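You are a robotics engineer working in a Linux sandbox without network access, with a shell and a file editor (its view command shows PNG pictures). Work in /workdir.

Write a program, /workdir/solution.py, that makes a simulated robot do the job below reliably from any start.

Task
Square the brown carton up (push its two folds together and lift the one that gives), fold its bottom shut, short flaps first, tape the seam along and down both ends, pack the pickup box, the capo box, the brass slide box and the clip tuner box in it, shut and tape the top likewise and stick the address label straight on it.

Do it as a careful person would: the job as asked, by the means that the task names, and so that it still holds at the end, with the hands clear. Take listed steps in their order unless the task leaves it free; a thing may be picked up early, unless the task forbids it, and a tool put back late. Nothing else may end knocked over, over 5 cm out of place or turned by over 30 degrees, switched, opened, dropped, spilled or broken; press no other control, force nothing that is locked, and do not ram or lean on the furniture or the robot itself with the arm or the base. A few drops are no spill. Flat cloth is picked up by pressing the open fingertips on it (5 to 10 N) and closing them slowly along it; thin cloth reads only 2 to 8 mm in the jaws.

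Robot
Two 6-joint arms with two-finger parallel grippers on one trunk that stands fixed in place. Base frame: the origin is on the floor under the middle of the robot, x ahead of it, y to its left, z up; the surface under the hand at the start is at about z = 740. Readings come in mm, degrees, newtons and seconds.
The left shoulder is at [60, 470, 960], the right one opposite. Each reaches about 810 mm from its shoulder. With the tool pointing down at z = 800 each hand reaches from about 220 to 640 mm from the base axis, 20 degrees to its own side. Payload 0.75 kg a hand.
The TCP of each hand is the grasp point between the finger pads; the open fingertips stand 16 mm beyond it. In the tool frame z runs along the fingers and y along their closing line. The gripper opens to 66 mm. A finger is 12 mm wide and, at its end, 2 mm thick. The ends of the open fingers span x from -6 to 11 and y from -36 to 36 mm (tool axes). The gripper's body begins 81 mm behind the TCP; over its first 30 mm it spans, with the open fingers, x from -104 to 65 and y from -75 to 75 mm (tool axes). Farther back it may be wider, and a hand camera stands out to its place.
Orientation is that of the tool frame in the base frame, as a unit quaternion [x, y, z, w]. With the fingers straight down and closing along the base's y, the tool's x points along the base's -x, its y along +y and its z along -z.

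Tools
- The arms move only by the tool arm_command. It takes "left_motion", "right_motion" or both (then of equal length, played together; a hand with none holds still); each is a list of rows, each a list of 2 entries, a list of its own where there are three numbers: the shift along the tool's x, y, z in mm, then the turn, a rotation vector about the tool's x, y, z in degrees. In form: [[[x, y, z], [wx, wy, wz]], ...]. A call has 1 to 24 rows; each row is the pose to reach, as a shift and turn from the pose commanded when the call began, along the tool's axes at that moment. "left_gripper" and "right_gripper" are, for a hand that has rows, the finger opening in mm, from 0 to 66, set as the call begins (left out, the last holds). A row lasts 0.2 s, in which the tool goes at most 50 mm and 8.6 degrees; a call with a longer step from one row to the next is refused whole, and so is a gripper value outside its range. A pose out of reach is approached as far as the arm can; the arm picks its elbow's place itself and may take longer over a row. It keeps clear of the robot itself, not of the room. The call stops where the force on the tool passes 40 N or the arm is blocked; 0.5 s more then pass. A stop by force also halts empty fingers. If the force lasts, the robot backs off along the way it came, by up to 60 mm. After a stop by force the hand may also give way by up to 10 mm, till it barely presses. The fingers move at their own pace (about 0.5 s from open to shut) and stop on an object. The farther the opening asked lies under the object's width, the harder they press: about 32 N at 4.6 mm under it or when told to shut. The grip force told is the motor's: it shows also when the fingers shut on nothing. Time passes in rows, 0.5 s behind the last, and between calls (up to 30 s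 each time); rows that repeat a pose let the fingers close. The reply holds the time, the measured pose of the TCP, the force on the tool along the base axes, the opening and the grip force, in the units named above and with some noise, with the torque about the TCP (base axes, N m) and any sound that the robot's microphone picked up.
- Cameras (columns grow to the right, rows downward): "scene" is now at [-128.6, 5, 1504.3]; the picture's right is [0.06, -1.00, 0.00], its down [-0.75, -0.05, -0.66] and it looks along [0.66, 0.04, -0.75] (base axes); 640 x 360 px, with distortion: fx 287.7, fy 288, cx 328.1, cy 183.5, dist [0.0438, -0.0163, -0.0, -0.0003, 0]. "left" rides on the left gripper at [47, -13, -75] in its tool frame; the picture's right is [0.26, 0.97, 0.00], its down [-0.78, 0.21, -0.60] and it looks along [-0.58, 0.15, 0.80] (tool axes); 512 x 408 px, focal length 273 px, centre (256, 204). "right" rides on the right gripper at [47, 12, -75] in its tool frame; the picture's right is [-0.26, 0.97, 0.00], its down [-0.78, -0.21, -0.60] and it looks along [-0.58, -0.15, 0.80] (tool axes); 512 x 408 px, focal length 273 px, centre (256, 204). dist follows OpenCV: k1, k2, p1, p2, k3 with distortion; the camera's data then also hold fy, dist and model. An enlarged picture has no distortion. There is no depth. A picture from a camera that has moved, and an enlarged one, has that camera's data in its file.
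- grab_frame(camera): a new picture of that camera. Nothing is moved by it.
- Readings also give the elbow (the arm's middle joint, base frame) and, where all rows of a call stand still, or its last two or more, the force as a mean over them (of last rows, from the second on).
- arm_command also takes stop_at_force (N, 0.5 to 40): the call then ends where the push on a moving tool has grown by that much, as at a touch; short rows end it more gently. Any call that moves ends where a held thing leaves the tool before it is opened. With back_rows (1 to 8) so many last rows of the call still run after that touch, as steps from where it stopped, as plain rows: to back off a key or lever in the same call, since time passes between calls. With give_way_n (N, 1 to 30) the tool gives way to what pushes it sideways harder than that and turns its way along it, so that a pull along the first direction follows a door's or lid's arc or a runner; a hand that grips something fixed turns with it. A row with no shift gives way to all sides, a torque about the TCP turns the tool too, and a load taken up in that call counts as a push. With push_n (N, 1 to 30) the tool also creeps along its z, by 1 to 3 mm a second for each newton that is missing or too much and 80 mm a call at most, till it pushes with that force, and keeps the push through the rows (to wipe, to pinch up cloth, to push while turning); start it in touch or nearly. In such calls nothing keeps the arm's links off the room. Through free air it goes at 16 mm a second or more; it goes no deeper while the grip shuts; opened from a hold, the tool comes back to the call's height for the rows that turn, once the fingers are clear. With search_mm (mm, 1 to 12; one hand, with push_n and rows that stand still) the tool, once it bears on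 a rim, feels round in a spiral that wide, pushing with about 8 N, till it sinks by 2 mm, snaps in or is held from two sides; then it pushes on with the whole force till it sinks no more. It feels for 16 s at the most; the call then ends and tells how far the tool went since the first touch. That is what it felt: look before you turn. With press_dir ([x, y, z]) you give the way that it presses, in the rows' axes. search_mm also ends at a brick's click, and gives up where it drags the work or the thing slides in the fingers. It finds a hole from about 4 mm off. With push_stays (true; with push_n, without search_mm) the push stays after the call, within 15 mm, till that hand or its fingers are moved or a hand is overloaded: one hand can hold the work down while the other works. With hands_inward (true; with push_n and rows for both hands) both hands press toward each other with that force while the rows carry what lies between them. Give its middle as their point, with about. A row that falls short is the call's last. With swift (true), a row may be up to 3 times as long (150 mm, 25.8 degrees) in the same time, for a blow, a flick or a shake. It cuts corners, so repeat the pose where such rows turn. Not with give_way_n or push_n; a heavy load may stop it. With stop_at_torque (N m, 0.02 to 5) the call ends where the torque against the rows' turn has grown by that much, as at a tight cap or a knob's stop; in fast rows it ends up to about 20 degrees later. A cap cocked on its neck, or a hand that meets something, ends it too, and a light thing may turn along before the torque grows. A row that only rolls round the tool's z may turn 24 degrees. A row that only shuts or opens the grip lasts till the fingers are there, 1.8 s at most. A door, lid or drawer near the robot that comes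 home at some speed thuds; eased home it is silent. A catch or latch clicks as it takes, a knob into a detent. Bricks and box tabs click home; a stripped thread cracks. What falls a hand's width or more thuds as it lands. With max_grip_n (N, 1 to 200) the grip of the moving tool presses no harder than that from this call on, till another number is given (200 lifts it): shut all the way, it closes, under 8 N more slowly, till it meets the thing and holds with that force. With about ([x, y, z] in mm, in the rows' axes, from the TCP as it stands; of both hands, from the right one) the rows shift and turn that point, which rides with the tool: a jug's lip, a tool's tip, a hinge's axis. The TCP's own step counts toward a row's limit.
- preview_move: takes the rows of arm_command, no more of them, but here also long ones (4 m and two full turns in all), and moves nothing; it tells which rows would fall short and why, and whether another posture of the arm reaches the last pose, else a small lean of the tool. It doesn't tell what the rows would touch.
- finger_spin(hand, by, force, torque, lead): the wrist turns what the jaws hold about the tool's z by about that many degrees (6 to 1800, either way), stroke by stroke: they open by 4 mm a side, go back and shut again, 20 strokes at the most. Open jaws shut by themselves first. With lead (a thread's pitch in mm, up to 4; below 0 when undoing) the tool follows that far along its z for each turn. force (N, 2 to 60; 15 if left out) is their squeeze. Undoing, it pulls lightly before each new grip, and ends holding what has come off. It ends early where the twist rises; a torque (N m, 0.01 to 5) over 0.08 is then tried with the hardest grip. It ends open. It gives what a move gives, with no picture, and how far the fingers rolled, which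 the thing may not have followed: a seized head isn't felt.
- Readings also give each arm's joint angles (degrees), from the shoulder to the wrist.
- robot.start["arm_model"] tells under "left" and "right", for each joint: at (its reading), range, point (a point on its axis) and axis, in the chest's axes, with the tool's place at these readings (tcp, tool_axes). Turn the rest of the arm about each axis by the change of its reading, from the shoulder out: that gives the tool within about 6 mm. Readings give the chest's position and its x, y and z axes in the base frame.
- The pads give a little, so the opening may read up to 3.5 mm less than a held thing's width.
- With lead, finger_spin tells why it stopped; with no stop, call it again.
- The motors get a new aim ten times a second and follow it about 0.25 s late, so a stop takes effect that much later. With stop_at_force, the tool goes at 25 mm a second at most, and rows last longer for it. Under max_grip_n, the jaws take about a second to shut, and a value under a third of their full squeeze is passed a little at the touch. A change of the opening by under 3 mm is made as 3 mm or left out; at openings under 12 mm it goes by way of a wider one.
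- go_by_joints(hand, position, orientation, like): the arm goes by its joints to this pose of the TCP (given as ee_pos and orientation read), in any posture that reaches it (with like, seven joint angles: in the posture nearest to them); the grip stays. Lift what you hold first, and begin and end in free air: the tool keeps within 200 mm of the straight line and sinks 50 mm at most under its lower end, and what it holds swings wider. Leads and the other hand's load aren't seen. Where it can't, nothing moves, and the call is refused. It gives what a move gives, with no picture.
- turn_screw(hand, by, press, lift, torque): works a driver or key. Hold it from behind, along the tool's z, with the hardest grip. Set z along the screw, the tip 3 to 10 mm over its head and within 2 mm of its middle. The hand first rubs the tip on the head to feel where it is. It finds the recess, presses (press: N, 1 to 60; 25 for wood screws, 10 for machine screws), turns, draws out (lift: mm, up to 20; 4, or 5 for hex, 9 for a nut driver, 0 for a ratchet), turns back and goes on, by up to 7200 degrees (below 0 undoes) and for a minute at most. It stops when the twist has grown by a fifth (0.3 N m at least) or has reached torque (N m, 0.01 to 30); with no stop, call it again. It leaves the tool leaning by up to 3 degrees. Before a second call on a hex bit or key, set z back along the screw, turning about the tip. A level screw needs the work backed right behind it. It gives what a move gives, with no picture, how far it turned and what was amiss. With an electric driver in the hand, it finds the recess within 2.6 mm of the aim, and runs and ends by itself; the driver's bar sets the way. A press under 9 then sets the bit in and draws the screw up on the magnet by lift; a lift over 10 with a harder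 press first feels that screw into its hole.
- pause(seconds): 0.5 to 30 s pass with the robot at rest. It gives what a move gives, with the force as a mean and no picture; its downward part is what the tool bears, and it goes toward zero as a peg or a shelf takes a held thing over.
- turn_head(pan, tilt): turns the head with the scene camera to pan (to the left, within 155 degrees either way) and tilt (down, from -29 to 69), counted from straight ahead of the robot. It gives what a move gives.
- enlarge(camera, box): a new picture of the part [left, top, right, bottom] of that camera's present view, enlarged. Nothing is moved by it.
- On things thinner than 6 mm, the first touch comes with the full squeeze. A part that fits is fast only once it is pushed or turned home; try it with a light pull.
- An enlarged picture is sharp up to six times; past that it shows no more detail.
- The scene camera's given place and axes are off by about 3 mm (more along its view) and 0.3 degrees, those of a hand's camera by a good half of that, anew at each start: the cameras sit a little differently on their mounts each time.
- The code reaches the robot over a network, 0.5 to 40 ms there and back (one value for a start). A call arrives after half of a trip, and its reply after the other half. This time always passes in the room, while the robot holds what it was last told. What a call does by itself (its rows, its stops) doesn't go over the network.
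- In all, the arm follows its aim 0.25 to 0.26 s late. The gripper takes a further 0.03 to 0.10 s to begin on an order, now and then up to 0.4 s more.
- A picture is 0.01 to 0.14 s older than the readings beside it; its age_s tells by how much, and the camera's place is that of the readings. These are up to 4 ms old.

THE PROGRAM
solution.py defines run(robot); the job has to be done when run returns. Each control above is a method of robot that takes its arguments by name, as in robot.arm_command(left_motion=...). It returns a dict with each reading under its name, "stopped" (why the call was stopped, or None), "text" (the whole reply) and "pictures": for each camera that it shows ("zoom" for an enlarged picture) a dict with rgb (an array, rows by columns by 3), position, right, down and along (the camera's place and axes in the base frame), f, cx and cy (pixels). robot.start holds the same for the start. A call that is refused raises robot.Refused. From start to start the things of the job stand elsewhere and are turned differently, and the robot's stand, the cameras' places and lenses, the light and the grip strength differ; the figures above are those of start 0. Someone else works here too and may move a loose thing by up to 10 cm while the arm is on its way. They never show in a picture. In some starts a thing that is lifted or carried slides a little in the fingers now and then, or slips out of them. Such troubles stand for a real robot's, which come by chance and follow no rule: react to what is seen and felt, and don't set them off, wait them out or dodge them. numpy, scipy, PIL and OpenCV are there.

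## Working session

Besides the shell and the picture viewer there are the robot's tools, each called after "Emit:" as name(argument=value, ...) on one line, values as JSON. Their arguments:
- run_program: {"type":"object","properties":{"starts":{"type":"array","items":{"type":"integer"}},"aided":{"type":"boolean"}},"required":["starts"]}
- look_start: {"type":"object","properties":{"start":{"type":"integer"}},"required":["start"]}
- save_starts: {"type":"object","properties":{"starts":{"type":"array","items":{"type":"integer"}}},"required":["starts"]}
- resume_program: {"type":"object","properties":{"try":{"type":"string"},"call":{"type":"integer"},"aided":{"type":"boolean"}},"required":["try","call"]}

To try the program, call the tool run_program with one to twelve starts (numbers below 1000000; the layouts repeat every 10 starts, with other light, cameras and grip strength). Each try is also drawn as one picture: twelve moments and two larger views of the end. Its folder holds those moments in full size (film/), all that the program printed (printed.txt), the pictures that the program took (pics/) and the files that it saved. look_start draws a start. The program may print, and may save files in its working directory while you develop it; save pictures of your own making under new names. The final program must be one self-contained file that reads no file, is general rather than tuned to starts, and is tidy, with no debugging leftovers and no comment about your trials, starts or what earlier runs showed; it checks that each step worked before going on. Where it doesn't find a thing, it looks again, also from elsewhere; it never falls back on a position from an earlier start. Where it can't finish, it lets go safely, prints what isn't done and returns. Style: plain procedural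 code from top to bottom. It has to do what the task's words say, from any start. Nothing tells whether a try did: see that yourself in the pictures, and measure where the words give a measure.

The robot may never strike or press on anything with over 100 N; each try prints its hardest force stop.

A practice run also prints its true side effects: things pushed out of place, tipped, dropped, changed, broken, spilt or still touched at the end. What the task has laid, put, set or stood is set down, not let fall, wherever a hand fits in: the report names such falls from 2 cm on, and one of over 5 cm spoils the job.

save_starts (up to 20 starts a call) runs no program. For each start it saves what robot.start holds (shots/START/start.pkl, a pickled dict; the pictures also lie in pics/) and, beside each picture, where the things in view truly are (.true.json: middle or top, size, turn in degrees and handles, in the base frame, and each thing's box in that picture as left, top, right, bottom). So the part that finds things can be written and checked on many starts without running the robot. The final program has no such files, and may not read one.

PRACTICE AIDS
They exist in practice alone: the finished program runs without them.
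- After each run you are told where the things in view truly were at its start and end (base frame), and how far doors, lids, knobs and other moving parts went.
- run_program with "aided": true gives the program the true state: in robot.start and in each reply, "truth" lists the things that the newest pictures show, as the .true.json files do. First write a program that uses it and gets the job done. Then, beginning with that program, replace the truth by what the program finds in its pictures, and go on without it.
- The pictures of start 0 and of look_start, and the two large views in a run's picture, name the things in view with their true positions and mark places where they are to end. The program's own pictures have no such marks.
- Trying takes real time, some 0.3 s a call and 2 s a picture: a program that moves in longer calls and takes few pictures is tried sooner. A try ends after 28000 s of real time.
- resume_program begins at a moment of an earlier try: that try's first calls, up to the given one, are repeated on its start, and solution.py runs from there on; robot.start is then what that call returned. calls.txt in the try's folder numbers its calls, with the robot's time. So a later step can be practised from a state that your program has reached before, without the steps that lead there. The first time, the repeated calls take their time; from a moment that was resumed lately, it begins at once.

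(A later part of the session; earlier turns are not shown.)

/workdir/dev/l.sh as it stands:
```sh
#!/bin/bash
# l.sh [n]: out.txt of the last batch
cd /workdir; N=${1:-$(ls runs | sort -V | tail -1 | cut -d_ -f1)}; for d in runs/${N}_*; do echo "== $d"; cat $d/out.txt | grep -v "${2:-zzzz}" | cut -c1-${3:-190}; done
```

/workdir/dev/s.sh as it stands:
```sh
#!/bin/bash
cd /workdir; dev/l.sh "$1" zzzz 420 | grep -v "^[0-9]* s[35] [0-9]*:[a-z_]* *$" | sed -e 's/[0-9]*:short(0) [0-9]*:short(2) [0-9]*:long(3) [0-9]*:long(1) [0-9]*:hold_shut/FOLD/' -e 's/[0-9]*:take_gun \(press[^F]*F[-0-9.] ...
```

Emit:
run_program(starts=[601,610,611,612,613,614,615,616,617,618,619,628], aided=true)

```text
start 601: the program ran to its end; ended at 1424 s after 675 calls; force stops 0; side effects: none; picture: runs/140_start601/film.png
truly, at the start (base frame, mm): brown carton middle [394.0, 128.0, 742.0], turned -119.0 degrees; pickup box middle [364.0, 333.0, 758.0], turned -177.0 degrees; brown carton inside top [355.0, 149.0, 828.0], turned -119.0 degrees; capo box middle [449.0, -220.0, 753.0], turned 6.0 degrees; brass slide box middle [233.0, 295.0, 757.0], turned -11.0 degrees; clip tuner box middle [233.0, -230.0, 755.0], turned -13.0 degrees; address label middle [399.0, 472.0, 815.0], turned -66.0 degrees; brown carton back wall middle [313.0, -21.0, 752.0], turned to 178.0 degrees (shut 90.0, open 0.0); brown carton back top flap middle [395.0, -66.0, 752.0], turned to 0.0 degrees (shut 90.0, open 0.0); brown carton back bottom flap middle [231.0, 23.0, 752.0], turned to 0.0 degrees (shut 90.0, open 0.0); label feeder middle [423.0, 483.0, 777.0], turned -66.0 degrees; brown carton front top flap middle [477.0, 83.0, 742.0], turned to 0.0 degrees (shut 90.0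, open 0.0); brown carton left wall middle [411.0, 159.0, 749.0], turned to 2.0 degrees (shut 90.0, open 0.0); brown carton left top flap middle [490.0, 116.0, 749.0], turned to 0.0 degrees (shut 90.0, open 0.0); brown carton left bottom flap middle [332.0, 202.0, 749.0], turned to 0.0 degrees (shut 90.0, open 0.0); brown carton front bottom flap middle [312.0, 173.0, 742.0], turned to 0.0 degrees (shut 90.0, open 0.0)
truly, at the end (base frame, mm): brown carton middle [449.0, 13.0, 792.0], turned -36.0 degrees; brass slide box middle [435.0, -89.0, 790.0], turned 144.0 degrees; address label middle [427.0, -30.0, 845.0], turned -126.0 degrees; red tape gun middle [391.0, -392.0, 769.0], turned -7.0 degrees
truly, parts that move: brown carton back wall turns from 90 (shut) to 0 (open) degrees: 178 at the start, 45 to 178 on the way, 90.7 at the end; brown carton back top flap turns from 90 (shut) to 0 (open) degrees: 0 at the start, -3.1 to 90.3 on the way, 89.9 at the end; brown carton back bottom flap turns from 90 (shut) to 0 (open) degrees: 0 at the start, -1.5 to 90.3 on the way, 90 at the end; brown carton front top flap turns from 90 (shut) to 0 (open) degrees: 0 at the start, -1.8 to 90.3 on the way, 90.3 at the end; brown carton left wall turns from 90 (shut) to 0 (open) degrees: 2 at the start, 2 to 135 on the way, 89.3 at the end; brown carton left top flap turns from 90 (shut) to 0 (open) degrees: 0 at the start, 0 to 106.7 on the way, 90 at the end; brown carton left bottom flap turns from 90 (shut) to 0 (open) degrees: 0 at the start, 0 to 122.9 on the way, 89.7 at the end; brown carton front bottom flap turns from 90 (shut) to 0 (open) degrees: 0 at the start, 0 to 90.3 on the way, 90 at the end

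start 610: the program ran to its end; ended at 1273 s after 577 calls; force stops 0; side effects: none; picture: runs/140_start610/film.png
truly, at the start (base frame, mm): brown carton middle [452.0, 88.0, 742.0], turned -81.0 degrees; pickup box middle [623.0, 274.0, 758.0], turned -42.0 degrees; brown carton inside top [408.0, 81.0, 828.0], turned -81.0 degrees; capo box middle [549.0, -303.0, 753.0], turned 35.0 degrees; brass slide box middle [366.0, 305.0, 757.0], turned -17.0 degrees; clip tuner box middle [388.0, -270.0, 755.0], turned 7.0 degrees; address label middle [460.0, 448.0, 815.0], turned -105.0 degrees; brown carton left wall middle [447.0, 122.0, 749.0], turned to 2.0 degrees (shut 90.0, open 0.0); brown carton left bottom flap middle [358.0, 109.0, 749.0], turned to 0.0 degrees (shut 90.0, open 0.0); brown carton back bottom flap middle [385.0, -94.0, 752.0], turned to 0.0 degrees (shut 90.0, open 0.0); label feeder middle [485.0, 441.0, 777.0], turned -105.0 degrees; brown carton left top flap middle [536.0, 136.0, 749.0], turned to 0.0 degrees (shut 90.0, open 0.0); brown carton front bottom flap middle [359.0, 74.0, 742.0], turned to 0.0 degrees (shut 90.0, open 0.0); brown carton front top flap middle [545.0, 102.0, 742.0], turned to 0.0 degrees (shut 90.0, open 0.0); brown carton back wall middle [477.0, -80.0, 752.0], turned to 178.0 degrees (shut 90.0, open 0.0); brown carton back top flap middle [570.0, -66.0, 752.0], turned to 0.0 degrees (shut 90.0, open 0.0)
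truly, at the end (base frame, mm): brown carton middle [446.0, 12.0, 792.0], turned -36.0 degrees; brass slide box middle [437.0, -86.0, 790.0], turned 144.0 degrees; address label middle [420.0, -25.0, 845.0], turned -126.0 degrees; label feeder middle [485.0, 441.0, 777.0], turned -105.0 degrees; red tape gun middle [525.0, -439.0, 769.0], turned 10.0 degrees
truly, parts that move: brown carton left wall turns from 90 (shut) to 0 (open) degrees: 2 at the start, 2 to 135 on the way, 89.7 at the end; brown carton left bottom flap turns from 90 (shut) to 0 (open) degrees: 0 at the start, 0 to 120.9 on the way, 89.7 at the end; brown carton back bottom flap turns from 90 (shut) to 0 (open) degrees: 0 at the start, -1.8 to 90.3 on the way, 90 at the end; brown carton left top flap turns from 90 (shut) to 0 (open) degrees: 0 at the start, 0 to 106.6 on the way, 90 at the end; brown carton front bottom flap turns from 90 (shut) to 0 (open) degrees: 0 at the start, 0 to 90.3 on the way, 90 at the end; brown carton front top flap turns from 90 (shut) to 0 (open) degrees: 0 at the start, -2.3 to 90.3 on the way, 90.2 at the end; brown carton back wall turns from 90 (shut) to 0 (open) degrees: 178 at the start, 45 to 178 on the way, 90.3 at the end; brown carton back top flap turns from 90 (shut) to 0 (open) degrees: 0 at the start, -2.4 to 90.3 on the way, 89.9 at the end

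start 611: the program ran to its end; ended at 1432 s after 689 calls; force stops 0; side effects: none; picture: runs/140_start611/film.png
truly, at the start (base frame, mm): brown carton middle [394.0, 128.0, 742.0], turned -119.0 degrees; pickup box middle [364.0, 333.0, 758.0], turned -177.0 degrees; brown carton inside top [355.0, 149.0, 828.0], turned -119.0 degrees; capo box middle [449.0, -220.0, 753.0], turned 6.0 degrees; brass slide box middle [232.0, 295.0, 757.0], turned -11.0 degrees; clip tuner box middle [233.0, -230.0, 755.0], turned -13.0 degrees; address label middle [399.0, 473.0, 815.0], turned -66.0 degrees; brown carton back wall middle [313.0, -21.0, 752.0], turned to 178.0 degrees (shut 90.0, open 0.0); brown carton back top flap middle [395.0, -66.0, 752.0], turned to 0.0 degrees (shut 90.0, open 0.0); brown carton back bottom flap middle [230.0, 24.0, 752.0], turned to 0.0 degrees (shut 90.0, open 0.0); brown carton front top flap middle [477.0, 83.0, 742.0], turned to 0.0 degrees (shut 90.0, open 0.0); brown carton left wall middle [411.0, 159.0, 749.0], turned to 2.0 degrees (shut 90.0, open 0.0); brown carton left top flap middle [490.0, 116.0, 749.0], turned to 0.0 degrees (shut 90.0, open 0.0); brown carton front bottom flap middle [312.0, 173.0, 742.0], turned to 0.0 degrees (shut 90.0, open 0.0); label feeder middle [422.0, 483.0, 777.0], turned -66.0 degrees; brown carton left bottom flap middle [332.0, 202.0, 749.0], turned to 0.0 degrees (shut 90.0, open 0.0)
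truly, at the end (base frame, mm): brown carton middle [440.0, 21.0, 792.0], turned -38.0 degrees; brass slide box middle [422.0, -81.0, 790.0], turned 141.0 degrees; address label middle [417.0, -25.0, 845.0], turned -131.0 degrees; red tape gun middle [391.0, -392.0, 769.0], turned -9.0 degrees
truly, parts that move: brown carton back wall turns from 90 (shut) to 0 (open) degrees: 178 at the start, 45 to 178 on the way, 90.4 at the end; brown carton back top flap turns from 90 (shut) to 0 (open) degrees: 0 at the start, -1.3 to 90.3 on the way, 90.1 at the end; brown carton back bottom flap turns from 90 (shut) to 0 (open) degrees: 0 at the start, -1.5 to 90.3 on the way, 90 at the end; brown carton front top flap turns from 90 (shut) to 0 (open) degrees: 0 at the start, -2 to 90.3 on the way, 90.2 at the end; brown carton left wall turns from 90 (shut) to 0 (open) degrees: 2 at the start, 2 to 135 on the way, 89.6 at the end; brown carton left top flap turns from 90 (shut) to 0 (open) degrees: 0 at the start, 0 to 105.1 on the way, 89.9 at the end; brown carton front bottom flap turns from 90 (shut) to 0 (open) degrees: 0 at the start, 0 to 90.3 on the way, 90 at the end; brown carton left bottom flap turns from 90 (shut) to 0 (open) degrees: 0 at the start, 0 to 118.9 on the way, 89.7 at the end

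start 612: the program ran to its end; ended at 269 s after 201 calls; force stops 0; side effects: none; picture: runs/140_start612/film.png
truly, at the start (base frame, mm): brown carton middle [420.0, 72.0, 742.0], turned -101.0 degrees; pickup box middle [352.0, 341.0, 758.0], turned -57.0 degrees; brown carton inside top [377.0, 80.0, 828.0], turned -101.0 degrees; capo box middle [453.0, -356.0, 753.0], turned -169.0 degrees; brass slide box middle [680.0, 151.0, 757.0], turned -177.0 degrees; clip tuner box middle [350.0, -269.0, 755.0], turned -77.0 degrees; address label middle [565.0, 333.0, 815.0], turned -66.0 degrees; brown carton back wall middle [389.0, -95.0, 752.0], turned to 178.0 degrees (shut 90.0, open 0.0); brown carton back bottom flap middle [297.0, -78.0, 752.0], turned to 0.0 degrees (shut 90.0, open 0.0); label feeder middle [589.0, 344.0, 777.0], turned -66.0 degrees; brown carton back top flap middle [482.0, -113.0, 752.0], turned to 0.0 degrees (shut 90.0, open 0.0); brown carton front bottom flap middle [328.0, 89.0, 742.0], turned to 0.0 degrees (shut 90.0, open 0.0); brown carton left bottom flap middle [338.0, 123.0, 749.0], turned to 0.0 degrees (shut 90.0, open 0.0); brown carton left wall middle [427.0, 106.0, 749.0], turned to 2.0 degrees (shut 90.0, open 0.0); brown carton front top flap middle [513.0, 54.0, 742.0], turned to 0.0 degrees (shut 90.0, open 0.0); brown carton left top flap middle [515.0, 90.0, 749.0], turned to 0.0 degrees (shut 90.0, open 0.0)
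truly, at the end (base frame, mm): pickup box middle [341.0, 360.0, 758.0], turned -135.0 degrees; brown carton inside top [377.0, 80.0, 828.0], turned -101.0 degrees; capo box middle [453.0, -356.0, 753.0], turned -169.0 degrees; brass slide box middle [756.0, 166.0, 757.0], turned -179.0 degrees; clip tuner box middle [343.0, -300.0, 755.0], turned 179.0 degrees; address label middle [565.0, 333.0, 815.0], turned -66.0 degrees; red tape gun middle [532.0, -490.0, 769.0], turned -3.0 degrees
truly, parts that move: brown carton back wall turns from 90 (shut) to 0 (open) degrees: 178 at the start, 178 to 178 on the way, 178 at the end; brown carton back bottom flap turns from 90 (shut) to 0 (open) degrees: 0 at the start, 0 to 0 on the way, 0 at the end; brown carton back top flap turns from 90 (shut) to 0 (open) degrees: 0 at the start, 0 to 0 on the way, 0 at the end; brown carton front bottom flap turns from 90 (shut) to 0 (open) degrees: 0 at the start, 0 to 0 on the way, 0 at the end; brown carton left bottom flap turns from 90 (shut) to 0 (open) degrees: 0 at the start, 0 to 0 on the way, 0 at the end; brown carton left wall turns from 90 (shut) to 0 (open) degrees: 2 at the start, 2 to 2 on the way, 2 at the end; brown carton front top flap turns from 90 (shut) to 0 (open) degrees: 0 at the start, 0 to 0 on the way, 0 at the end; brown carton left top flap turns from 90 (shut) to 0 (open) degrees: 0 at the start, 0 to 0 on the way, 0 at the end

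start 613: the program ran to its end; ended at 1328 s after 641 calls; force stops 0; side effects: none; picture: runs/140_start613/film.png
truly, at the start (base frame, mm): brown carton middle [440.0, 135.0, 742.0], turned -90.0 degrees; pickup box middle [465.0, 320.0, 758.0], turned -2.0 degrees; brown carton inside top [395.0, 135.0, 828.0], turned -90.0 degrees; capo box middle [465.0, -218.0, 753.0], turned 2.0 degrees; brass slide box middle [353.0, 358.0, 757.0], turned -42.0 degrees; clip tuner box middle [340.0, -225.0, 755.0], turned 4.0 degrees; address label middle [475.0, 440.0, 815.0], turned -90.0 degrees; brown carton back bottom flap middle [346.0, -35.0, 752.0], turned to 0.0 degrees (shut 90.0, open 0.0); brown carton back wall middle [440.0, -35.0, 752.0], turned to 178.0 degrees (shut 90.0, open 0.0); brown carton front bottom flap middle [346.0, 135.0, 742.0], turned to 0.0 degrees (shut 90.0, open 0.0); brown carton back top flap middle [534.0, -35.0, 752.0], turned to 0.0 degrees (shut 90.0, open 0.0); brown carton left bottom flap middle [350.0, 170.0, 749.0], turned to 0.0 degrees (shut 90.0, open 0.0); brown carton left wall middle [440.0, 170.0, 749.0], turned to 2.0 degrees (shut 90.0, open 0.0); label feeder middle [501.0, 440.0, 777.0], turned -90.0 degrees; brown carton front top flap middle [534.0, 135.0, 742.0], turned to 0.0 degrees (shut 90.0, open 0.0); brown carton left top flap middle [530.0, 170.0, 749.0], turned to 0.0 degrees (shut 90.0, open 0.0)
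truly, at the end (base frame, mm): brown carton middle [452.0, 10.0, 792.0], turned -38.0 degrees; brass slide box middle [366.0, -36.0, 800.0], turned -38.0 degrees; address label middle [429.0, -30.0, 845.0], turned -129.0 degrees; label feeder middle [501.0, 440.0, 777.0], turned -90.0 degrees; red tape gun middle [473.0, -352.0, 769.0], turned 9.0 degrees
truly, parts that move: brown carton back bottom flap turns from 90 (shut) to 0 (open) degrees: 0 at the start, -1.6 to 90.3 on the way, 90 at the end; brown carton back wall turns from 90 (shut) to 0 (open) degrees: 178 at the start, 45 to 178 on the way, 90.5 at the end; brown carton front bottom flap turns from 90 (shut) to 0 (open) degrees: 0 at the start, 0 to 90.3 on the way, 90 at the end; brown carton back top flap turns from 90 (shut) to 0 (open) degrees: 0 at the start, -3 to 90.3 on the way, 89.9 at the end; brown carton left bottom flap turns from 90 (shut) to 0 (open) degrees: 0 at the start, 0 to 117.9 on the way, 89.7 at the end; brown carton left wall turns from 90 (shut) to 0 (open) degrees: 2 at the start, 2 to 135 on the way, 89.5 at the end; brown carton front top flap turns from 90 (shut) to 0 (open) degrees: 0 at the start, -1.4 to 90.3 on the way, 90.2 at the end; brown carton left top flap turns from 90 (shut) to 0 (open) degrees: 0 at the start, 0 to 101.9 on the way, 89.9 at the end

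start 614: the program ran to its end; ended at 1317 s after 625 calls; force stops 0; side effects: none; picture: runs/140_start614/film.png
truly, at the start (base frame, mm): brown carton middle [371.0, 101.0, 742.0], turned -91.0 degrees; pickup box middle [402.0, 328.0, 758.0], turned -13.0 degrees; brown carton inside top [326.0, 102.0, 828.0], turned -91.0 degrees; capo box middle [461.0, -228.0, 753.0], turned 4.0 degrees; brass slide box middle [346.0, 428.0, 757.0], turned 152.0 degrees; clip tuner box middle [343.0, -226.0, 755.0], turned 158.0 degrees; address label middle [558.0, 421.0, 815.0], turned -121.0 degrees; brown carton back wall middle [368.0, -68.0, 752.0], turned to 178.0 degrees (shut 90.0, open 0.0); brown carton back bottom flap middle [274.0, -67.0, 752.0], turned to 0.0 degrees (shut 90.0, open 0.0); brown carton back top flap middle [461.0, -70.0, 752.0], turned to 0.0 degrees (shut 90.0, open 0.0); brown carton front bottom flap middle [277.0, 103.0, 742.0], turned to 0.0 degrees (shut 90.0, open 0.0); label feeder middle [581.0, 408.0, 777.0], turned -121.0 degrees; brown carton left wall middle [371.0, 137.0, 749.0], turned to 2.0 degrees (shut 90.0, open 0.0); brown carton front top flap middle [465.0, 100.0, 742.0], turned to 0.0 degrees (shut 90.0, open 0.0); brown carton left bottom flap middle [281.0, 138.0, 749.0], turned to 0.0 degrees (shut 90.0, open 0.0); brown carton left top flap middle [461.0, 135.0, 749.0], turned to 0.0 degrees (shut 90.0, open 0.0)
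truly, at the end (base frame, mm): brown carton middle [454.0, 7.0, 792.0], turned -38.0 degrees; brass slide box middle [440.0, -90.0, 790.0], turned 142.0 degrees; address label middle [427.0, -30.0, 845.0], turned -128.0 degrees; red tape gun middle [498.0, -386.0, 769.0], turned 22.0 degrees
truly, parts that move: brown carton back wall turns from 90 (shut) to 0 (open) degrees: 178 at the start, 45 to 178 on the way, 90.4 at the end; brown carton back bottom flap turns from 90 (shut) to 0 (open) degrees: 0 at the start, -2 to 90.3 on the way, 90 at the end; brown carton back top flap turns from 90 (shut) to 0 (open) degrees: 0 at the start, -2.6 to 90.3 on the way, 89.9 at the end; brown carton front bottom flap turns from 90 (shut) to 0 (open) degrees: 0 at the start, 0 to 90.3 on the way, 90 at the end; brown carton left wall turns from 90 (shut) to 0 (open) degrees: 2 at the start, 2 to 135 on the way, 89.6 at the end; brown carton front top flap turns from 90 (shut) to 0 (open) degrees: 0 at the start, -2 to 90.3 on the way, 90.2 at the end; brown carton left bottom flap turns from 90 (shut) to 0 (open) degrees: 0 at the start, 0 to 121 on the way, 89.7 at the end; brown carton left top flap turns from 90 (shut) to 0 (open) degrees: 0 at the start, 0 to 106.4 on the way, 90 at the end

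start 615: the program ran to its end; ended at 1377 s after 673 calls; force stops 0; side effects: none; picture: runs/140_start615/film.png
truly, at the start (base frame, mm): brown carton middle [490.0, 135.0, 742.0], turned -90.0 degrees; pickup box middle [515.0, 320.0, 758.0], turned -2.0 degrees; brown carton inside top [445.0, 135.0, 828.0], turned -90.0 degrees; capo box middle [515.0, -218.0, 753.0], turned 2.0 degrees; brass slide box middle [379.0, 356.0, 757.0], turned -10.0 degrees; clip tuner box middle [390.0, -225.0, 755.0], turned 4.0 degrees; address label middle [525.0, 440.0, 815.0], turned -90.0 degrees; label feeder middle [551.0, 440.0, 777.0], turned -90.0 degrees; brown carton left bottom flap middle [400.0, 170.0, 749.0], turned to 0.0 degrees (shut 90.0, open 0.0); brown carton left wall middle [490.0, 170.0, 749.0], turned to 2.0 degrees (shut 90.0, open 0.0); brown carton back bottom flap middle [396.0, -35.0, 752.0], turned to 0.0 degrees (shut 90.0, open 0.0); brown carton front bottom flap middle [396.0, 135.0, 742.0], turned to 0.0 degrees (shut 90.0, open 0.0); brown carton left top flap middle [580.0, 170.0, 749.0], turned to 0.0 degrees (shut 90.0, open 0.0); brown carton back wall middle [490.0, -35.0, 752.0], turned to 178.0 degrees (shut 90.0, open 0.0); brown carton front top flap middle [584.0, 135.0, 742.0], turned to 0.0 degrees (shut 90.0, open 0.0); brown carton back top flap middle [584.0, -35.0, 752.0], turned to 0.0 degrees (shut 90.0, open 0.0)
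truly, at the end (base frame, mm): brown carton middle [451.0, 21.0, 792.0], turned -34.0 degrees; brass slide box middle [445.0, -80.0, 790.0], turned -35.0 degrees; address label middle [433.0, -19.0, 845.0], turned -125.0 degrees; red tape gun middle [512.0, -359.0, 769.0], turned 9.0 degrees
truly, parts that move: brown carton left bottom flap turns from 90 (shut) to 0 (open) degrees: 0 at the start, 0 to 120.9 on the way, 89.7 at the end; brown carton left wall turns from 90 (shut) to 0 (open) degrees: 2 at the start, 2 to 135 on the way, 89.3 at the end; brown carton back bottom flap turns from 90 (shut) to 0 (open) degrees: 0 at the start, -2.2 to 90.3 on the way, 90 at the end; brown carton front bottom flap turns from 90 (shut) to 0 (open) degrees: 0 at the start, 0 to 90.3 on the way, 90 at the end; brown carton left top flap turns from 90 (shut) to 0 (open) degrees: 0 at the start, 0 to 105.5 on the way, 90 at the end; brown carton back wall turns from 90 (shut) to 0 (open) degrees: 178 at the start, 45 to 178 on the way, 90.7 at the end; brown carton front top flap turns from 90 (shut) to 0 (open) degrees: 0 at the start, -2.8 to 90.3 on the way, 90.3 at the end; brown carton back top flap turns from 90 (shut) to 0 (open) degrees: 0 at the start, -2.6 to 90.3 on the way, 89.9 at the end

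start 616: the program ran to its end; ended at 1325 s after 627 calls; force stops 0; side effects: none; picture: runs/140_start616/film.png
truly, at the start (base frame, mm): brown carton middle [476.0, 102.0, 742.0], turned -96.0 degrees; pickup box middle [508.0, 316.0, 758.0], turned 30.0 degrees; brown carton inside top [432.0, 107.0, 828.0], turned -96.0 degrees; capo box middle [403.0, -223.0, 753.0], turned -11.0 degrees; brass slide box middle [394.0, 286.0, 757.0], turned -25.0 degrees; clip tuner box middle [306.0, -239.0, 755.0], turned -98.0 degrees; address label middle [440.0, 471.0, 815.0], turned -74.0 degrees; brown carton back bottom flap middle [366.0, -57.0, 752.0], turned to 0.0 degrees (shut 90.0, open 0.0); label feeder middle [465.0, 478.0, 777.0], turned -74.0 degrees; brown carton back wall middle [459.0, -67.0, 752.0], turned to 178.0 degrees (shut 90.0, open 0.0); brown carton left bottom flap middle [390.0, 147.0, 749.0], turned to 0.0 degrees (shut 90.0, open 0.0); brown carton front bottom flap middle [383.0, 112.0, 742.0], turned to 0.0 degrees (shut 90.0, open 0.0); brown carton back top flap middle [552.0, -76.0, 752.0], turned to 0.0 degrees (shut 90.0, open 0.0); brown carton left wall middle [480.0, 137.0, 749.0], turned to 2.0 degrees (shut 90.0, open 0.0); brown carton front top flap middle [570.0, 93.0, 742.0], turned to 0.0 degrees (shut 90.0, open 0.0); brown carton left top flap middle [569.0, 128.0, 749.0], turned to 0.0 degrees (shut 90.0, open 0.0)
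truly, at the end (base frame, mm): brown carton middle [446.0, 9.0, 792.0], turned -37.0 degrees; brass slide box middle [433.0, -92.0, 790.0], turned -37.0 degrees; clip tuner box middle [352.0, -35.0, 798.0], turned 144.0 degrees; address label middle [416.0, -29.0, 845.0], turned -127.0 degrees
truly, parts that move: brown carton back bottom flap turns from 90 (shut) to 0 (open) degrees: 0 at the start, -1.9 to 90.3 on the way, 90 at the end; brown carton back wall turns from 90 (shut) to 0 (open) degrees: 178 at the start, 45 to 178 on the way, 90.4 at the end; brown carton left bottom flap turns from 90 (shut) to 0 (open) degrees: 0 at the start, 0 to 118.9 on the way, 89.7 at the end; brown carton front bottom flap turns from 90 (shut) to 0 (open) degrees: 0 at the start, 0 to 90.3 on the way, 90 at the end; brown carton back top flap turns from 90 (shut) to 0 (open) degrees: 0 at the start, -3.3 to 90.3 on the way, 89.9 at the end; brown carton left wall turns from 90 (shut) to 0 (open) degrees: 2 at the start, 2 to 135 on the way, 89.6 at the end; brown carton front top flap turns from 90 (shut) to 0 (open) degrees: 0 at the start, -1.8 to 90.3 on the way, 90.2 at the end; brown carton left top flap turns from 90 (shut) to 0 (open) degrees: 0 at the start, 0 to 105.4 on the way, 90 at the end

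start 617: the program ran to its end; ended at 1459 s after 707 calls; force stops 0; side effects: none; picture: runs/140_start617/film.png
truly, at the start (base frame, mm): brown carton middle [390.0, 135.0, 742.0], turned -90.0 degrees; pickup box middle [314.0, 406.0, 758.0], turned -5.0 degrees; brown carton inside top [345.0, 135.0, 828.0], turned -90.0 degrees; capo box middle [415.0, -218.0, 753.0], turned 2.0 degrees; brass slide box middle [384.0, 296.0, 757.0], turned 150.0 degrees; clip tuner box middle [290.0, -225.0, 755.0], turned 4.0 degrees; address label middle [425.0, 440.0, 815.0], turned -90.0 degrees; brown carton back wall middle [390.0, -35.0, 752.0], turned to 178.0 degrees (shut 90.0, open 0.0); brown carton back bottom flap middle [296.0, -35.0, 752.0], turned to 0.0 degrees (shut 90.0, open 0.0); brown carton back top flap middle [484.0, -35.0, 752.0], turned to 0.0 degrees (shut 90.0, open 0.0); brown carton front bottom flap middle [296.0, 135.0, 742.0], turned to 0.0 degrees (shut 90.0, open 0.0); brown carton left wall middle [390.0, 170.0, 749.0], turned to 2.0 degrees (shut 90.0, open 0.0); brown carton left bottom flap middle [300.0, 170.0, 749.0], turned to 0.0 degrees (shut 90.0, open 0.0); brown carton front top flap middle [484.0, 135.0, 742.0], turned to 0.0 degrees (shut 90.0, open 0.0); brown carton left top flap middle [480.0, 170.0, 749.0], turned to 0.0 degrees (shut 90.0, open 0.0); label feeder middle [451.0, 440.0, 777.0], turned -90.0 degrees
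truly, at the end (base frame, mm): brown carton middle [449.0, 13.0, 792.0], turned -36.0 degrees; brass slide box middle [435.0, -86.0, 790.0], turned -36.0 degrees; address label middle [427.0, -25.0, 846.0], turned -126.0 degrees; label feeder middle [451.0, 440.0, 777.0], turned -90.0 degrees; red tape gun middle [420.0, -347.0, 769.0], turned 10.0 degrees
truly, parts that move: brown carton back wall turns from 90 (shut) to 0 (open) degrees: 178 at the start, 45 to 178 on the way, 90.5 at the end; brown carton back bottom flap turns from 90 (shut) to 0 (open) degrees: 0 at the start, -2.1 to 90.3 on the way, 90 at the end; brown carton back top flap turns from 90 (shut) to 0 (open) degrees: 0 at the start, -4 to 90.3 on the way, 89.9 at the end; brown carton front bottom flap turns from 90 (shut) to 0 (open) degrees: 0 at the start, 0 to 90.3 on the way, 90 at the end; brown carton left wall turns from 90 (shut) to 0 (open) degrees: 2 at the start, 2 to 135 on the way, 89.5 at the end; brown carton left bottom flap turns from 90 (shut) to 0 (open) degrees: 0 at the start, 0 to 119 on the way, 89.7 at the end; brown carton front top flap turns from 90 (shut) to 0 (open) degrees: 0 at the start, -1.5 to 90.3 on the way, 90.2 at the end; brown carton left top flap turns from 90 (shut) to 0 (open) degrees: 0 at the start, 0 to 105 on the way, 89.9 at the end

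start 618: the program ran to its end; ended at 1477 s after 721 calls; force stops 0; side effects: none; picture: runs/140_start618/film.png
truly, at the start (base frame, mm): brown carton middle [340.0, 135.0, 742.0], turned -90.0 degrees; pickup box middle [365.0, 320.0, 758.0], turned -2.0 degrees; brown carton inside top [295.0, 135.0, 828.0], turned -90.0 degrees; capo box middle [365.0, -218.0, 753.0], turned 2.0 degrees; brass slide box middle [241.0, 356.0, 757.0], turned -155.0 degrees; clip tuner box middle [240.0, -225.0, 755.0], turned 4.0 degrees; address label middle [375.0, 440.0, 815.0], turned -90.0 degrees; brown carton back bottom flap middle [246.0, -35.0, 752.0], turned to 0.0 degrees (shut 90.0, open 0.0); label feeder middle [401.0, 440.0, 777.0], turned -90.0 degrees; brown carton back wall middle [340.0, -35.0, 752.0], turned to 178.0 degrees (shut 90.0, open 0.0); brown carton front bottom flap middle [246.0, 135.0, 742.0], turned to 0.0 degrees (shut 90.0, open 0.0); brown carton left bottom flap middle [250.0, 170.0, 749.0], turned to 0.0 degrees (shut 90.0, open 0.0); brown carton left wall middle [340.0, 170.0, 749.0], turned to 2.0 degrees (shut 90.0, open 0.0); brown carton back top flap middle [434.0, -35.0, 752.0], turned to 0.0 degrees (shut 90.0, open 0.0); brown carton front top flap middle [434.0, 135.0, 742.0], turned to 0.0 degrees (shut 90.0, open 0.0); brown carton left top flap middle [430.0, 170.0, 749.0], turned to 0.0 degrees (shut 90.0, open 0.0)
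truly, at the end (base frame, mm): brown carton middle [444.0, 9.0, 792.0], turned -38.0 degrees; brass slide box middle [427.0, -94.0, 790.0], turned 141.0 degrees; address label middle [420.0, -32.0, 845.0], turned -131.0 degrees; label feeder middle [401.0, 440.0, 777.0], turned -90.0 degrees; red tape gun middle [362.0, -354.0, 769.0], turned 10.0 degrees
truly, parts that move: brown carton back bottom flap turns from 90 (shut) to 0 (open) degrees: 0 at the start, -1.6 to 90.3 on the way, 90 at the end; brown carton back wall turns from 90 (shut) to 0 (open) degrees: 178 at the start, 45 to 178 on the way, 90.4 at the end; brown carton front bottom flap turns from 90 (shut) to 0 (open) degrees: 0 at the start, 0 to 90.3 on the way, 90 at the end; brown carton left bottom flap turns from 90 (shut) to 0 (open) degrees: 0 at the start, 0 to 118.7 on the way, 89.7 at the end; brown carton left wall turns from 90 (shut) to 0 (open) degrees: 2 at the start, 2 to 135 on the way, 89.6 at the end; brown carton back top flap turns from 90 (shut) to 0 (open) degrees: 0 at the start, -2.5 to 90.3 on the way, 89.9 at the end; brown carton front top flap turns from 90 (shut) to 0 (open) degrees: 0 at the start, -1.8 to 90.3 on the way, 90.2 at the end; brown carton left top flap turns from 90 (shut) to 0 (open) degrees: 0 at the start, 0 to 105.8 on the way, 89.9 at the end

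start 619: the program ran to its end; ended at 1349 s after 648 calls; force stops 0; side effects: none; picture: runs/140_start619/film.png
truly, at the start (base frame, mm): brown carton middle [427.0, 97.0, 742.0], turned -91.0 degrees; pickup box middle [424.0, 334.0, 758.0], turned 10.0 degrees; brown carton inside top [382.0, 97.0, 828.0], turned -91.0 degrees; capo box middle [505.0, -228.0, 753.0], turned 5.0 degrees; brass slide box middle [318.0, 352.0, 757.0], turned 159.0 degrees; clip tuner box middle [310.0, -243.0, 755.0], turned -8.0 degrees; address label middle [582.0, 398.0, 815.0], turned -91.0 degrees; brown carton back bottom flap middle [331.0, -72.0, 752.0], turned to 0.0 degrees (shut 90.0, open 0.0); brown carton back wall middle [425.0, -73.0, 752.0], turned to 178.0 degrees (shut 90.0, open 0.0); brown carton front bottom flap middle [333.0, 98.0, 742.0], turned to 0.0 degrees (shut 90.0, open 0.0); brown carton back top flap middle [519.0, -74.0, 752.0], turned to 0.0 degrees (shut 90.0, open 0.0); brown carton left bottom flap middle [337.0, 133.0, 749.0], turned to 0.0 degrees (shut 90.0, open 0.0); brown carton left wall middle [427.0, 132.0, 749.0], turned to 2.0 degrees (shut 90.0, open 0.0); brown carton front top flap middle [520.0, 96.0, 742.0], turned to 0.0 degrees (shut 90.0, open 0.0); brown carton left top flap middle [517.0, 131.0, 749.0], turned to 0.0 degrees (shut 90.0, open 0.0); label feeder middle [608.0, 397.0, 777.0], turned -91.0 degrees
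truly, at the end (base frame, mm): brown carton middle [454.0, 10.0, 792.0], turned -37.0 degrees; brass slide box middle [440.0, -90.0, 790.0], turned -38.0 degrees; address label middle [430.0, -24.0, 845.0], turned -127.0 degrees
truly, parts that move: brown carton back bottom flap turns from 90 (shut) to 0 (open) degrees: 0 at the start, -2.1 to 90.3 on the way, 90 at the end; brown carton back wall turns from 90 (shut) to 0 (open) degrees: 178 at the start, 45 to 178 on the way, 90.7 at the end; brown carton front bottom flap turns from 90 (shut) to 0 (open) degrees: 0 at the start, 0 to 90.3 on the way, 90 at the end; brown carton back top flap turns from 90 (shut) to 0 (open) degrees: 0 at the start, -3 to 90.3 on the way, 89.9 at the end; brown carton left bottom flap turns from 90 (shut) to 0 (open) degrees: 0 at the start, 0 to 118.5 on the way, 89.7 at the end; brown carton left wall turns from 90 (shut) to 0 (open) degrees: 2 at the start, 2 to 135 on the way, 89.3 at the end; brown carton front top flap turns from 90 (shut) to 0 (open) degrees: 0 at the start, -1.9 to 90.3 on the way, 90.2 at the end; brown carton left top flap turns from 90 (shut) to 0 (open) degrees: 0 at the start, 0 to 105 on the way, 89.9 at the end

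start 628: the program ran to its end; ended at 914 s after 452 calls; force stops 0; side effects: none; picture: runs/140_start628/film.png
truly, at the start (base frame, mm): brown carton middle [340.0, 135.0, 742.0], turned -90.0 degrees; pickup box middle [365.0, 320.0, 758.0], turned -2.0 degrees; brown carton inside top [295.0, 135.0, 828.0], turned -90.0 degrees; capo box middle [365.0, -218.0, 753.0], turned 2.0 degrees; brass slide box middle [241.0, 356.0, 757.0], turned -155.0 degrees; clip tuner box middle [240.0, -225.0, 755.0], turned 4.0 degrees; address label middle [375.0, 440.0, 815.0], turned -90.0 degrees; label feeder middle [401.0, 440.0, 777.0], turned -90.0 degrees; brown carton back bottom flap middle [246.0, -35.0, 752.0], turned to 0.0 degrees (shut 90.0, open 0.0); brown carton back wall middle [340.0, -35.0, 752.0], turned to 178.0 degrees (shut 90.0, open 0.0); brown carton back top flap middle [434.0, -35.0, 752.0], turned to 0.0 degrees (shut 90.0, open 0.0); brown carton front bottom flap middle [246.0, 135.0, 742.0], turned to 0.0 degrees (shut 90.0, open 0.0); brown carton left bottom flap middle [250.0, 170.0, 749.0], turned to 0.0 degrees (shut 90.0, open 0.0); brown carton left wall middle [340.0, 170.0, 749.0], turned to 2.0 degrees (shut 90.0, open 0.0); brown carton front top flap middle [434.0, 135.0, 742.0], turned to 0.0 degrees (shut 90.0, open 0.0); brown carton left top flap middle [430.0, 170.0, 749.0], turned to 0.0 degrees (shut 90.0, open 0.0)
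truly, at the end (base frame, mm): brown carton middle [353.0, -139.0, 876.0], turned -32.0 degrees; pickup box middle [417.0, 327.0, 758.0], turned 90.0 degrees; brown carton inside top [399.0, -65.0, 921.0], turned -32.0 degrees; brass slide box middle [287.0, 426.0, 757.0], turned -153.0 degrees; clip tuner box middle [258.0, -282.0, 755.0], turned 0.0 degrees; address label middle [375.0, 440.0, 815.0], turned -90.0 degrees; label feeder middle [401.0, 440.0, 777.0], turned -90.0 degrees; brown carton front bottom flap middle [371.0, -110.0, 953.0], turned to 53.1 degrees (shut 90.0, open 0.0)
truly, parts that move: brown carton back bottom flap turns from 90 (shut) to 0 (open) degrees: 0 at the start, -1.5 to 90.3 on the way, 79.3 at the end; brown carton back wall turns from 90 (shut) to 0 (open) degrees: 178 at the start, 45 to 178 on the way, 92.3 at the end; brown carton back top flap turns from 90 (shut) to 0 (open) degrees: 0 at the start, -2.1 to 4.3 on the way, 1.3 at the end; brown carton front bottom flap turns from 90 (shut) to 0 (open) degrees: 0 at the start, 0 to 90.3 on the way, 53.1 at the end; brown carton left bottom flap turns from 90 (shut) to 0 (open) degrees: 0 at the start, 0 to 120.8 on the way, 89.4 at the end; brown carton left wall turns from 90 (shut) to 0 (open) degrees: 2 at the start, 2 to 135 on the way, 87.7 at the end; brown carton front top flap turns from 90 (shut) to 0 (open) degrees: 0 at the start, -2.9 to 3.7 on the way, 1.3 at the end; brown carton left top flap turns from 90 (shut) to 0 (open) degrees: 0 at the start, 0 to 0 on the way, 0 at the end
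```

```bash
cd /workdir && dev/s.sh 140 | cut -c1-220 | grep -v "s2 ALL4.*SWAY  @\|s4 FOLD TAPE\|s7 [0-9]*:shift_carton FOLD TAPE"; grep -L Done runs/140_*/out.txt
```

```text
== runs/140_start601
92 s2 100:(pickup) 125:(capo) 148:(clip t) 173:drag_flat 182:drag_flat 191:open_tube(14) SWAY  @[406 -49] -79.0
237 s4 237:is_taped=False FOLD 291:slide_gun TAPE press[-14.4   3.1   3.8] F-7.4 352:slide_gun  @[ 346 -146] -36.0
493 s7 493:is_taped=False 500:shift_carton FOLD 558:slide_gun TAPE press[-16.8   4.9   7.6] F-7.4 619:slide_gun  @[449  11] -36.0
  [635] left hand out of reach, approached as far as the arm can : row 6 (row 6: the arm would meet the robot's body; short by 5.0 mm and 0.0 degrees)
656 s9 659:label_error=[ 5.5 -3.8 -0.2] 
== runs/140_start610
93 s2 101:(brass ) 125:open_tube(14) SWAY  @[403 -50] -78.0
171 s4 171:is_taped=False FOLD TAPE press[-18.    5.    7.9] F-6.6  @[ 337 -135] -40.0
410 s7 410:is_taped=False 417:shift_carton FOLD TAPE press[-18.    5.8   6.5] F-6.6  @[446  10] -36.0
558 s9 561:label_error=[ 1.7 -0.4 -0.5] 
== runs/140_start611
93 s2 101:(pickup) 126:(capo) 150:(clip t) 175:drag_flat 184:drag_flat 193:drag_flat 202:open_tube(14) SWAY  @[403 -51] -81.0
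248 s4 248:is_taped=False FOLD 302:slide_gun TAPE press[-18.3   5.1   6.5] F-6.8 363:slide_gun  @[ 341 -136] -35.0
505 s7 505:is_taped=False 512:shift_carton FOLD 570:slide_gun TAPE press[-19.5   5.5   7.3] F-6.0 631:slide_gun  @[444   8] -37.0
  [647] left hand out of reach, approached as far as the arm can : row 6 (row 6: the arm would meet the robot's body; short by 6.0 mm and 0.0 degrees)
640 s8 641:take_label 659:label_error=[10.8 -8.1  1. ] 661:label_error=[-2.  -3.1 -0.4] 
670 s9 673:label_error=[ 8.5 -6.1 -2.6] 
== runs/140_start612
93 s2 101:(pickup) 125:(brass ) 136:(clip t) EXC square_carton>clear_zone  @[0 0] None
Trouble in the step 'square the carton up': no room could be made for the carton.
164 s2 EXC square_carton>clear_zone  @[0 0] None
Trouble in the step 'square the carton up': no room could be made for the carton.
176 s2 EXC square_carton>clear_zone  @[0 0] None
Trouble in the step 'square the carton up': no room could be made for the carton.
188 s2 EXC square_carton>clear_zone  @[0 0] None
Trouble in the step 'square the carton up': no room could be made for the carton.
Not done: square the carton up; stand it bottom up; shut and tape its bottom; turn it over; pack the boxes; shut and tape its top; lay the label on it; press the label down.
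== runs/140_start613
237 s4 237:is_taped=False FOLD TAPE press[-23.2   7.    8.2] F-5.6  @[ 345 -133] -38.0
476 s7 476:is_taped=False 483:shift_carton FOLD TAPE press[-22.2   5.8   7.2] F-5.8  @[452   7] -38.0
622 s9 625:label_error=[ 4.9 -1.  -0.6] 
== runs/140_start614
92 s2 100:(pickup) 124:(capo) 148:(clip t) 173:open_tube(14) SWAY  @[397 -45] -79.0
219 s4 219:is_taped=False FOLD TAPE press[-21.7   5.6   6.7] F-6.2  @[ 343 -132] -37.0
459 s7 459:is_taped=False 466:shift_carton FOLD TAPE press[-19.6   4.8   7.2] F-6.4  @[454   7] -38.0
606 s9 609:label_error=[ 0.8 -1.7 -0.5] 
== runs/140_start615
251 s4 251:is_taped=False FOLD TAPE press[-18.1   5.9   5.6] F-7.2 358:slide_gun  @[ 339 -134] -35.0
498 s7 498:is_taped=False 505:shift_carton FOLD TAPE press[-18.4   5.9   5.4] F-7.3 616:slide_gun  @[451  16] -35.0
654 s9 657:label_error=[ 6.4  1.  -0.6] 
== runs/140_start616
92 s2 100:(pickup) 124:(capo) 151:(clip t) 177:open_tube(14) SWAY  @[406 -41] -78.0
223 s4 223:is_taped=False FOLD TAPE press[-22.1   6.3   6.9] F-6.1  @[ 345 -140] -36.0
462 s7 462:is_taped=False 469:shift_carton FOLD TAPE press[-18.    5.7   5.5] F-6.2  @[447   8] -37.0
608 s9 611:label_error=[-1.8 -3.5 -0.4] 
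== runs/140_start617
251 s4 251:is_taped=False FOLD TAPE press[-16.5   5.5   6.6] F-6.9  @[ 340 -138] -37.0
379 s6 ALL4 492:(clip t) 
  [585] STOP stopped in row 5 (right hand): the held thing left the tool
513 s7 513:is_taped=False 520:shift_carton FOLD 577:take_gun EXC <lambda>>seal>tape_seam>raise_gun>need  @[0 0] None
Trouble in the step 'shut and tape its top': the tape gun slipped out of the fingers.
594 s7 594:is_taped=False 601:hold_shut TAPE press[-20.7   6.8   7.5] F-6.4  @[449  11] -36.0
688 s9 691:label_error=[ 2.6  1.5 -0.2] 
== runs/140_start618
255 s4 255:is_taped=False FOLD 309:slide_gun TAPE press[-19.9   2.7   4.7] F-7.2 372:slide_gun  @[ 334 -137] -36.0
402 s6 ALL4 516:(clip t) 
539 s7 539:is_taped=False 546:shift_carton FOLD 605:slide_gun TAPE press[-20.9   3.4   5.6] F-7.0 666:slide_gun  @[444   8] -38.0
702 s9 705:label_error=[ 4.8 -2.7 -2.6] 
== runs/140_start619
243 s4 243:is_taped=False FOLD TAPE press[-20.3   6.8   7.1] F-6.1  @[ 359 -147] -36.0
483 s7 483:is_taped=False 490:shift_carton FOLD TAPE press[-21.2   4.9   6.2] F-6.4  @[454   9] -37.0
629 s9 632:label_error=[0.6 1.8 0.1] 
== runs/140_start628
93 s2 101:(pickup) 126:(capo) 150:(clip t) 175:drag_flat 184:drag_flat 193:open_tube(14) SWAY  @[405 -46] -80.0
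239 s4 239:is_taped=False FOLD 293:slide_gun 292:take_gun press[-30.1   7.6   9.5] F-4.4 316:start_tape! EXC <lambda>>seal>tape_seam>start_tape  @[ 343 -128] -36.0
Trouble in the step 'shut and tape its bottom': the roller could not be brought onto the seam.
  [332] STOP stopped in row 19 (right hand): the held thing left the tool
  [332] heard : thud
347 s4 347:is_taped=False 354:steer_carton 365:hold_shut 372:take_gun! EXC <lambda>>seal>tape_seam>take_gun>see_gun>need  @[ 349 -141] -33.0
Trouble in the step 'shut and tape its bottom': the tape gun was not found.
389 s4 389:is_taped=False 396:hold_shut 403:take_gun! EXC <lambda>>seal>tape_seam>take_gun>see_gun>need  @[ 351 -140] -33.0
Trouble in the step 'shut and tape its bottom': the tape gun was not found.
420 s4 420:is_taped=False 427:hold_shut 434:take_gun! EXC <lambda>>seal>tape_seam>take_gun>see_gun>need  @[ 352 -140] -32.0
Trouble in the step 'shut and tape its bottom': the tape gun was not found.
Not done: shut and tape its bottom; turn it over; pack the boxes; shut and tape its top; lay the label on it; press the label down.
runs/140_start612/out.txt
runs/140_start628/out.txt
```

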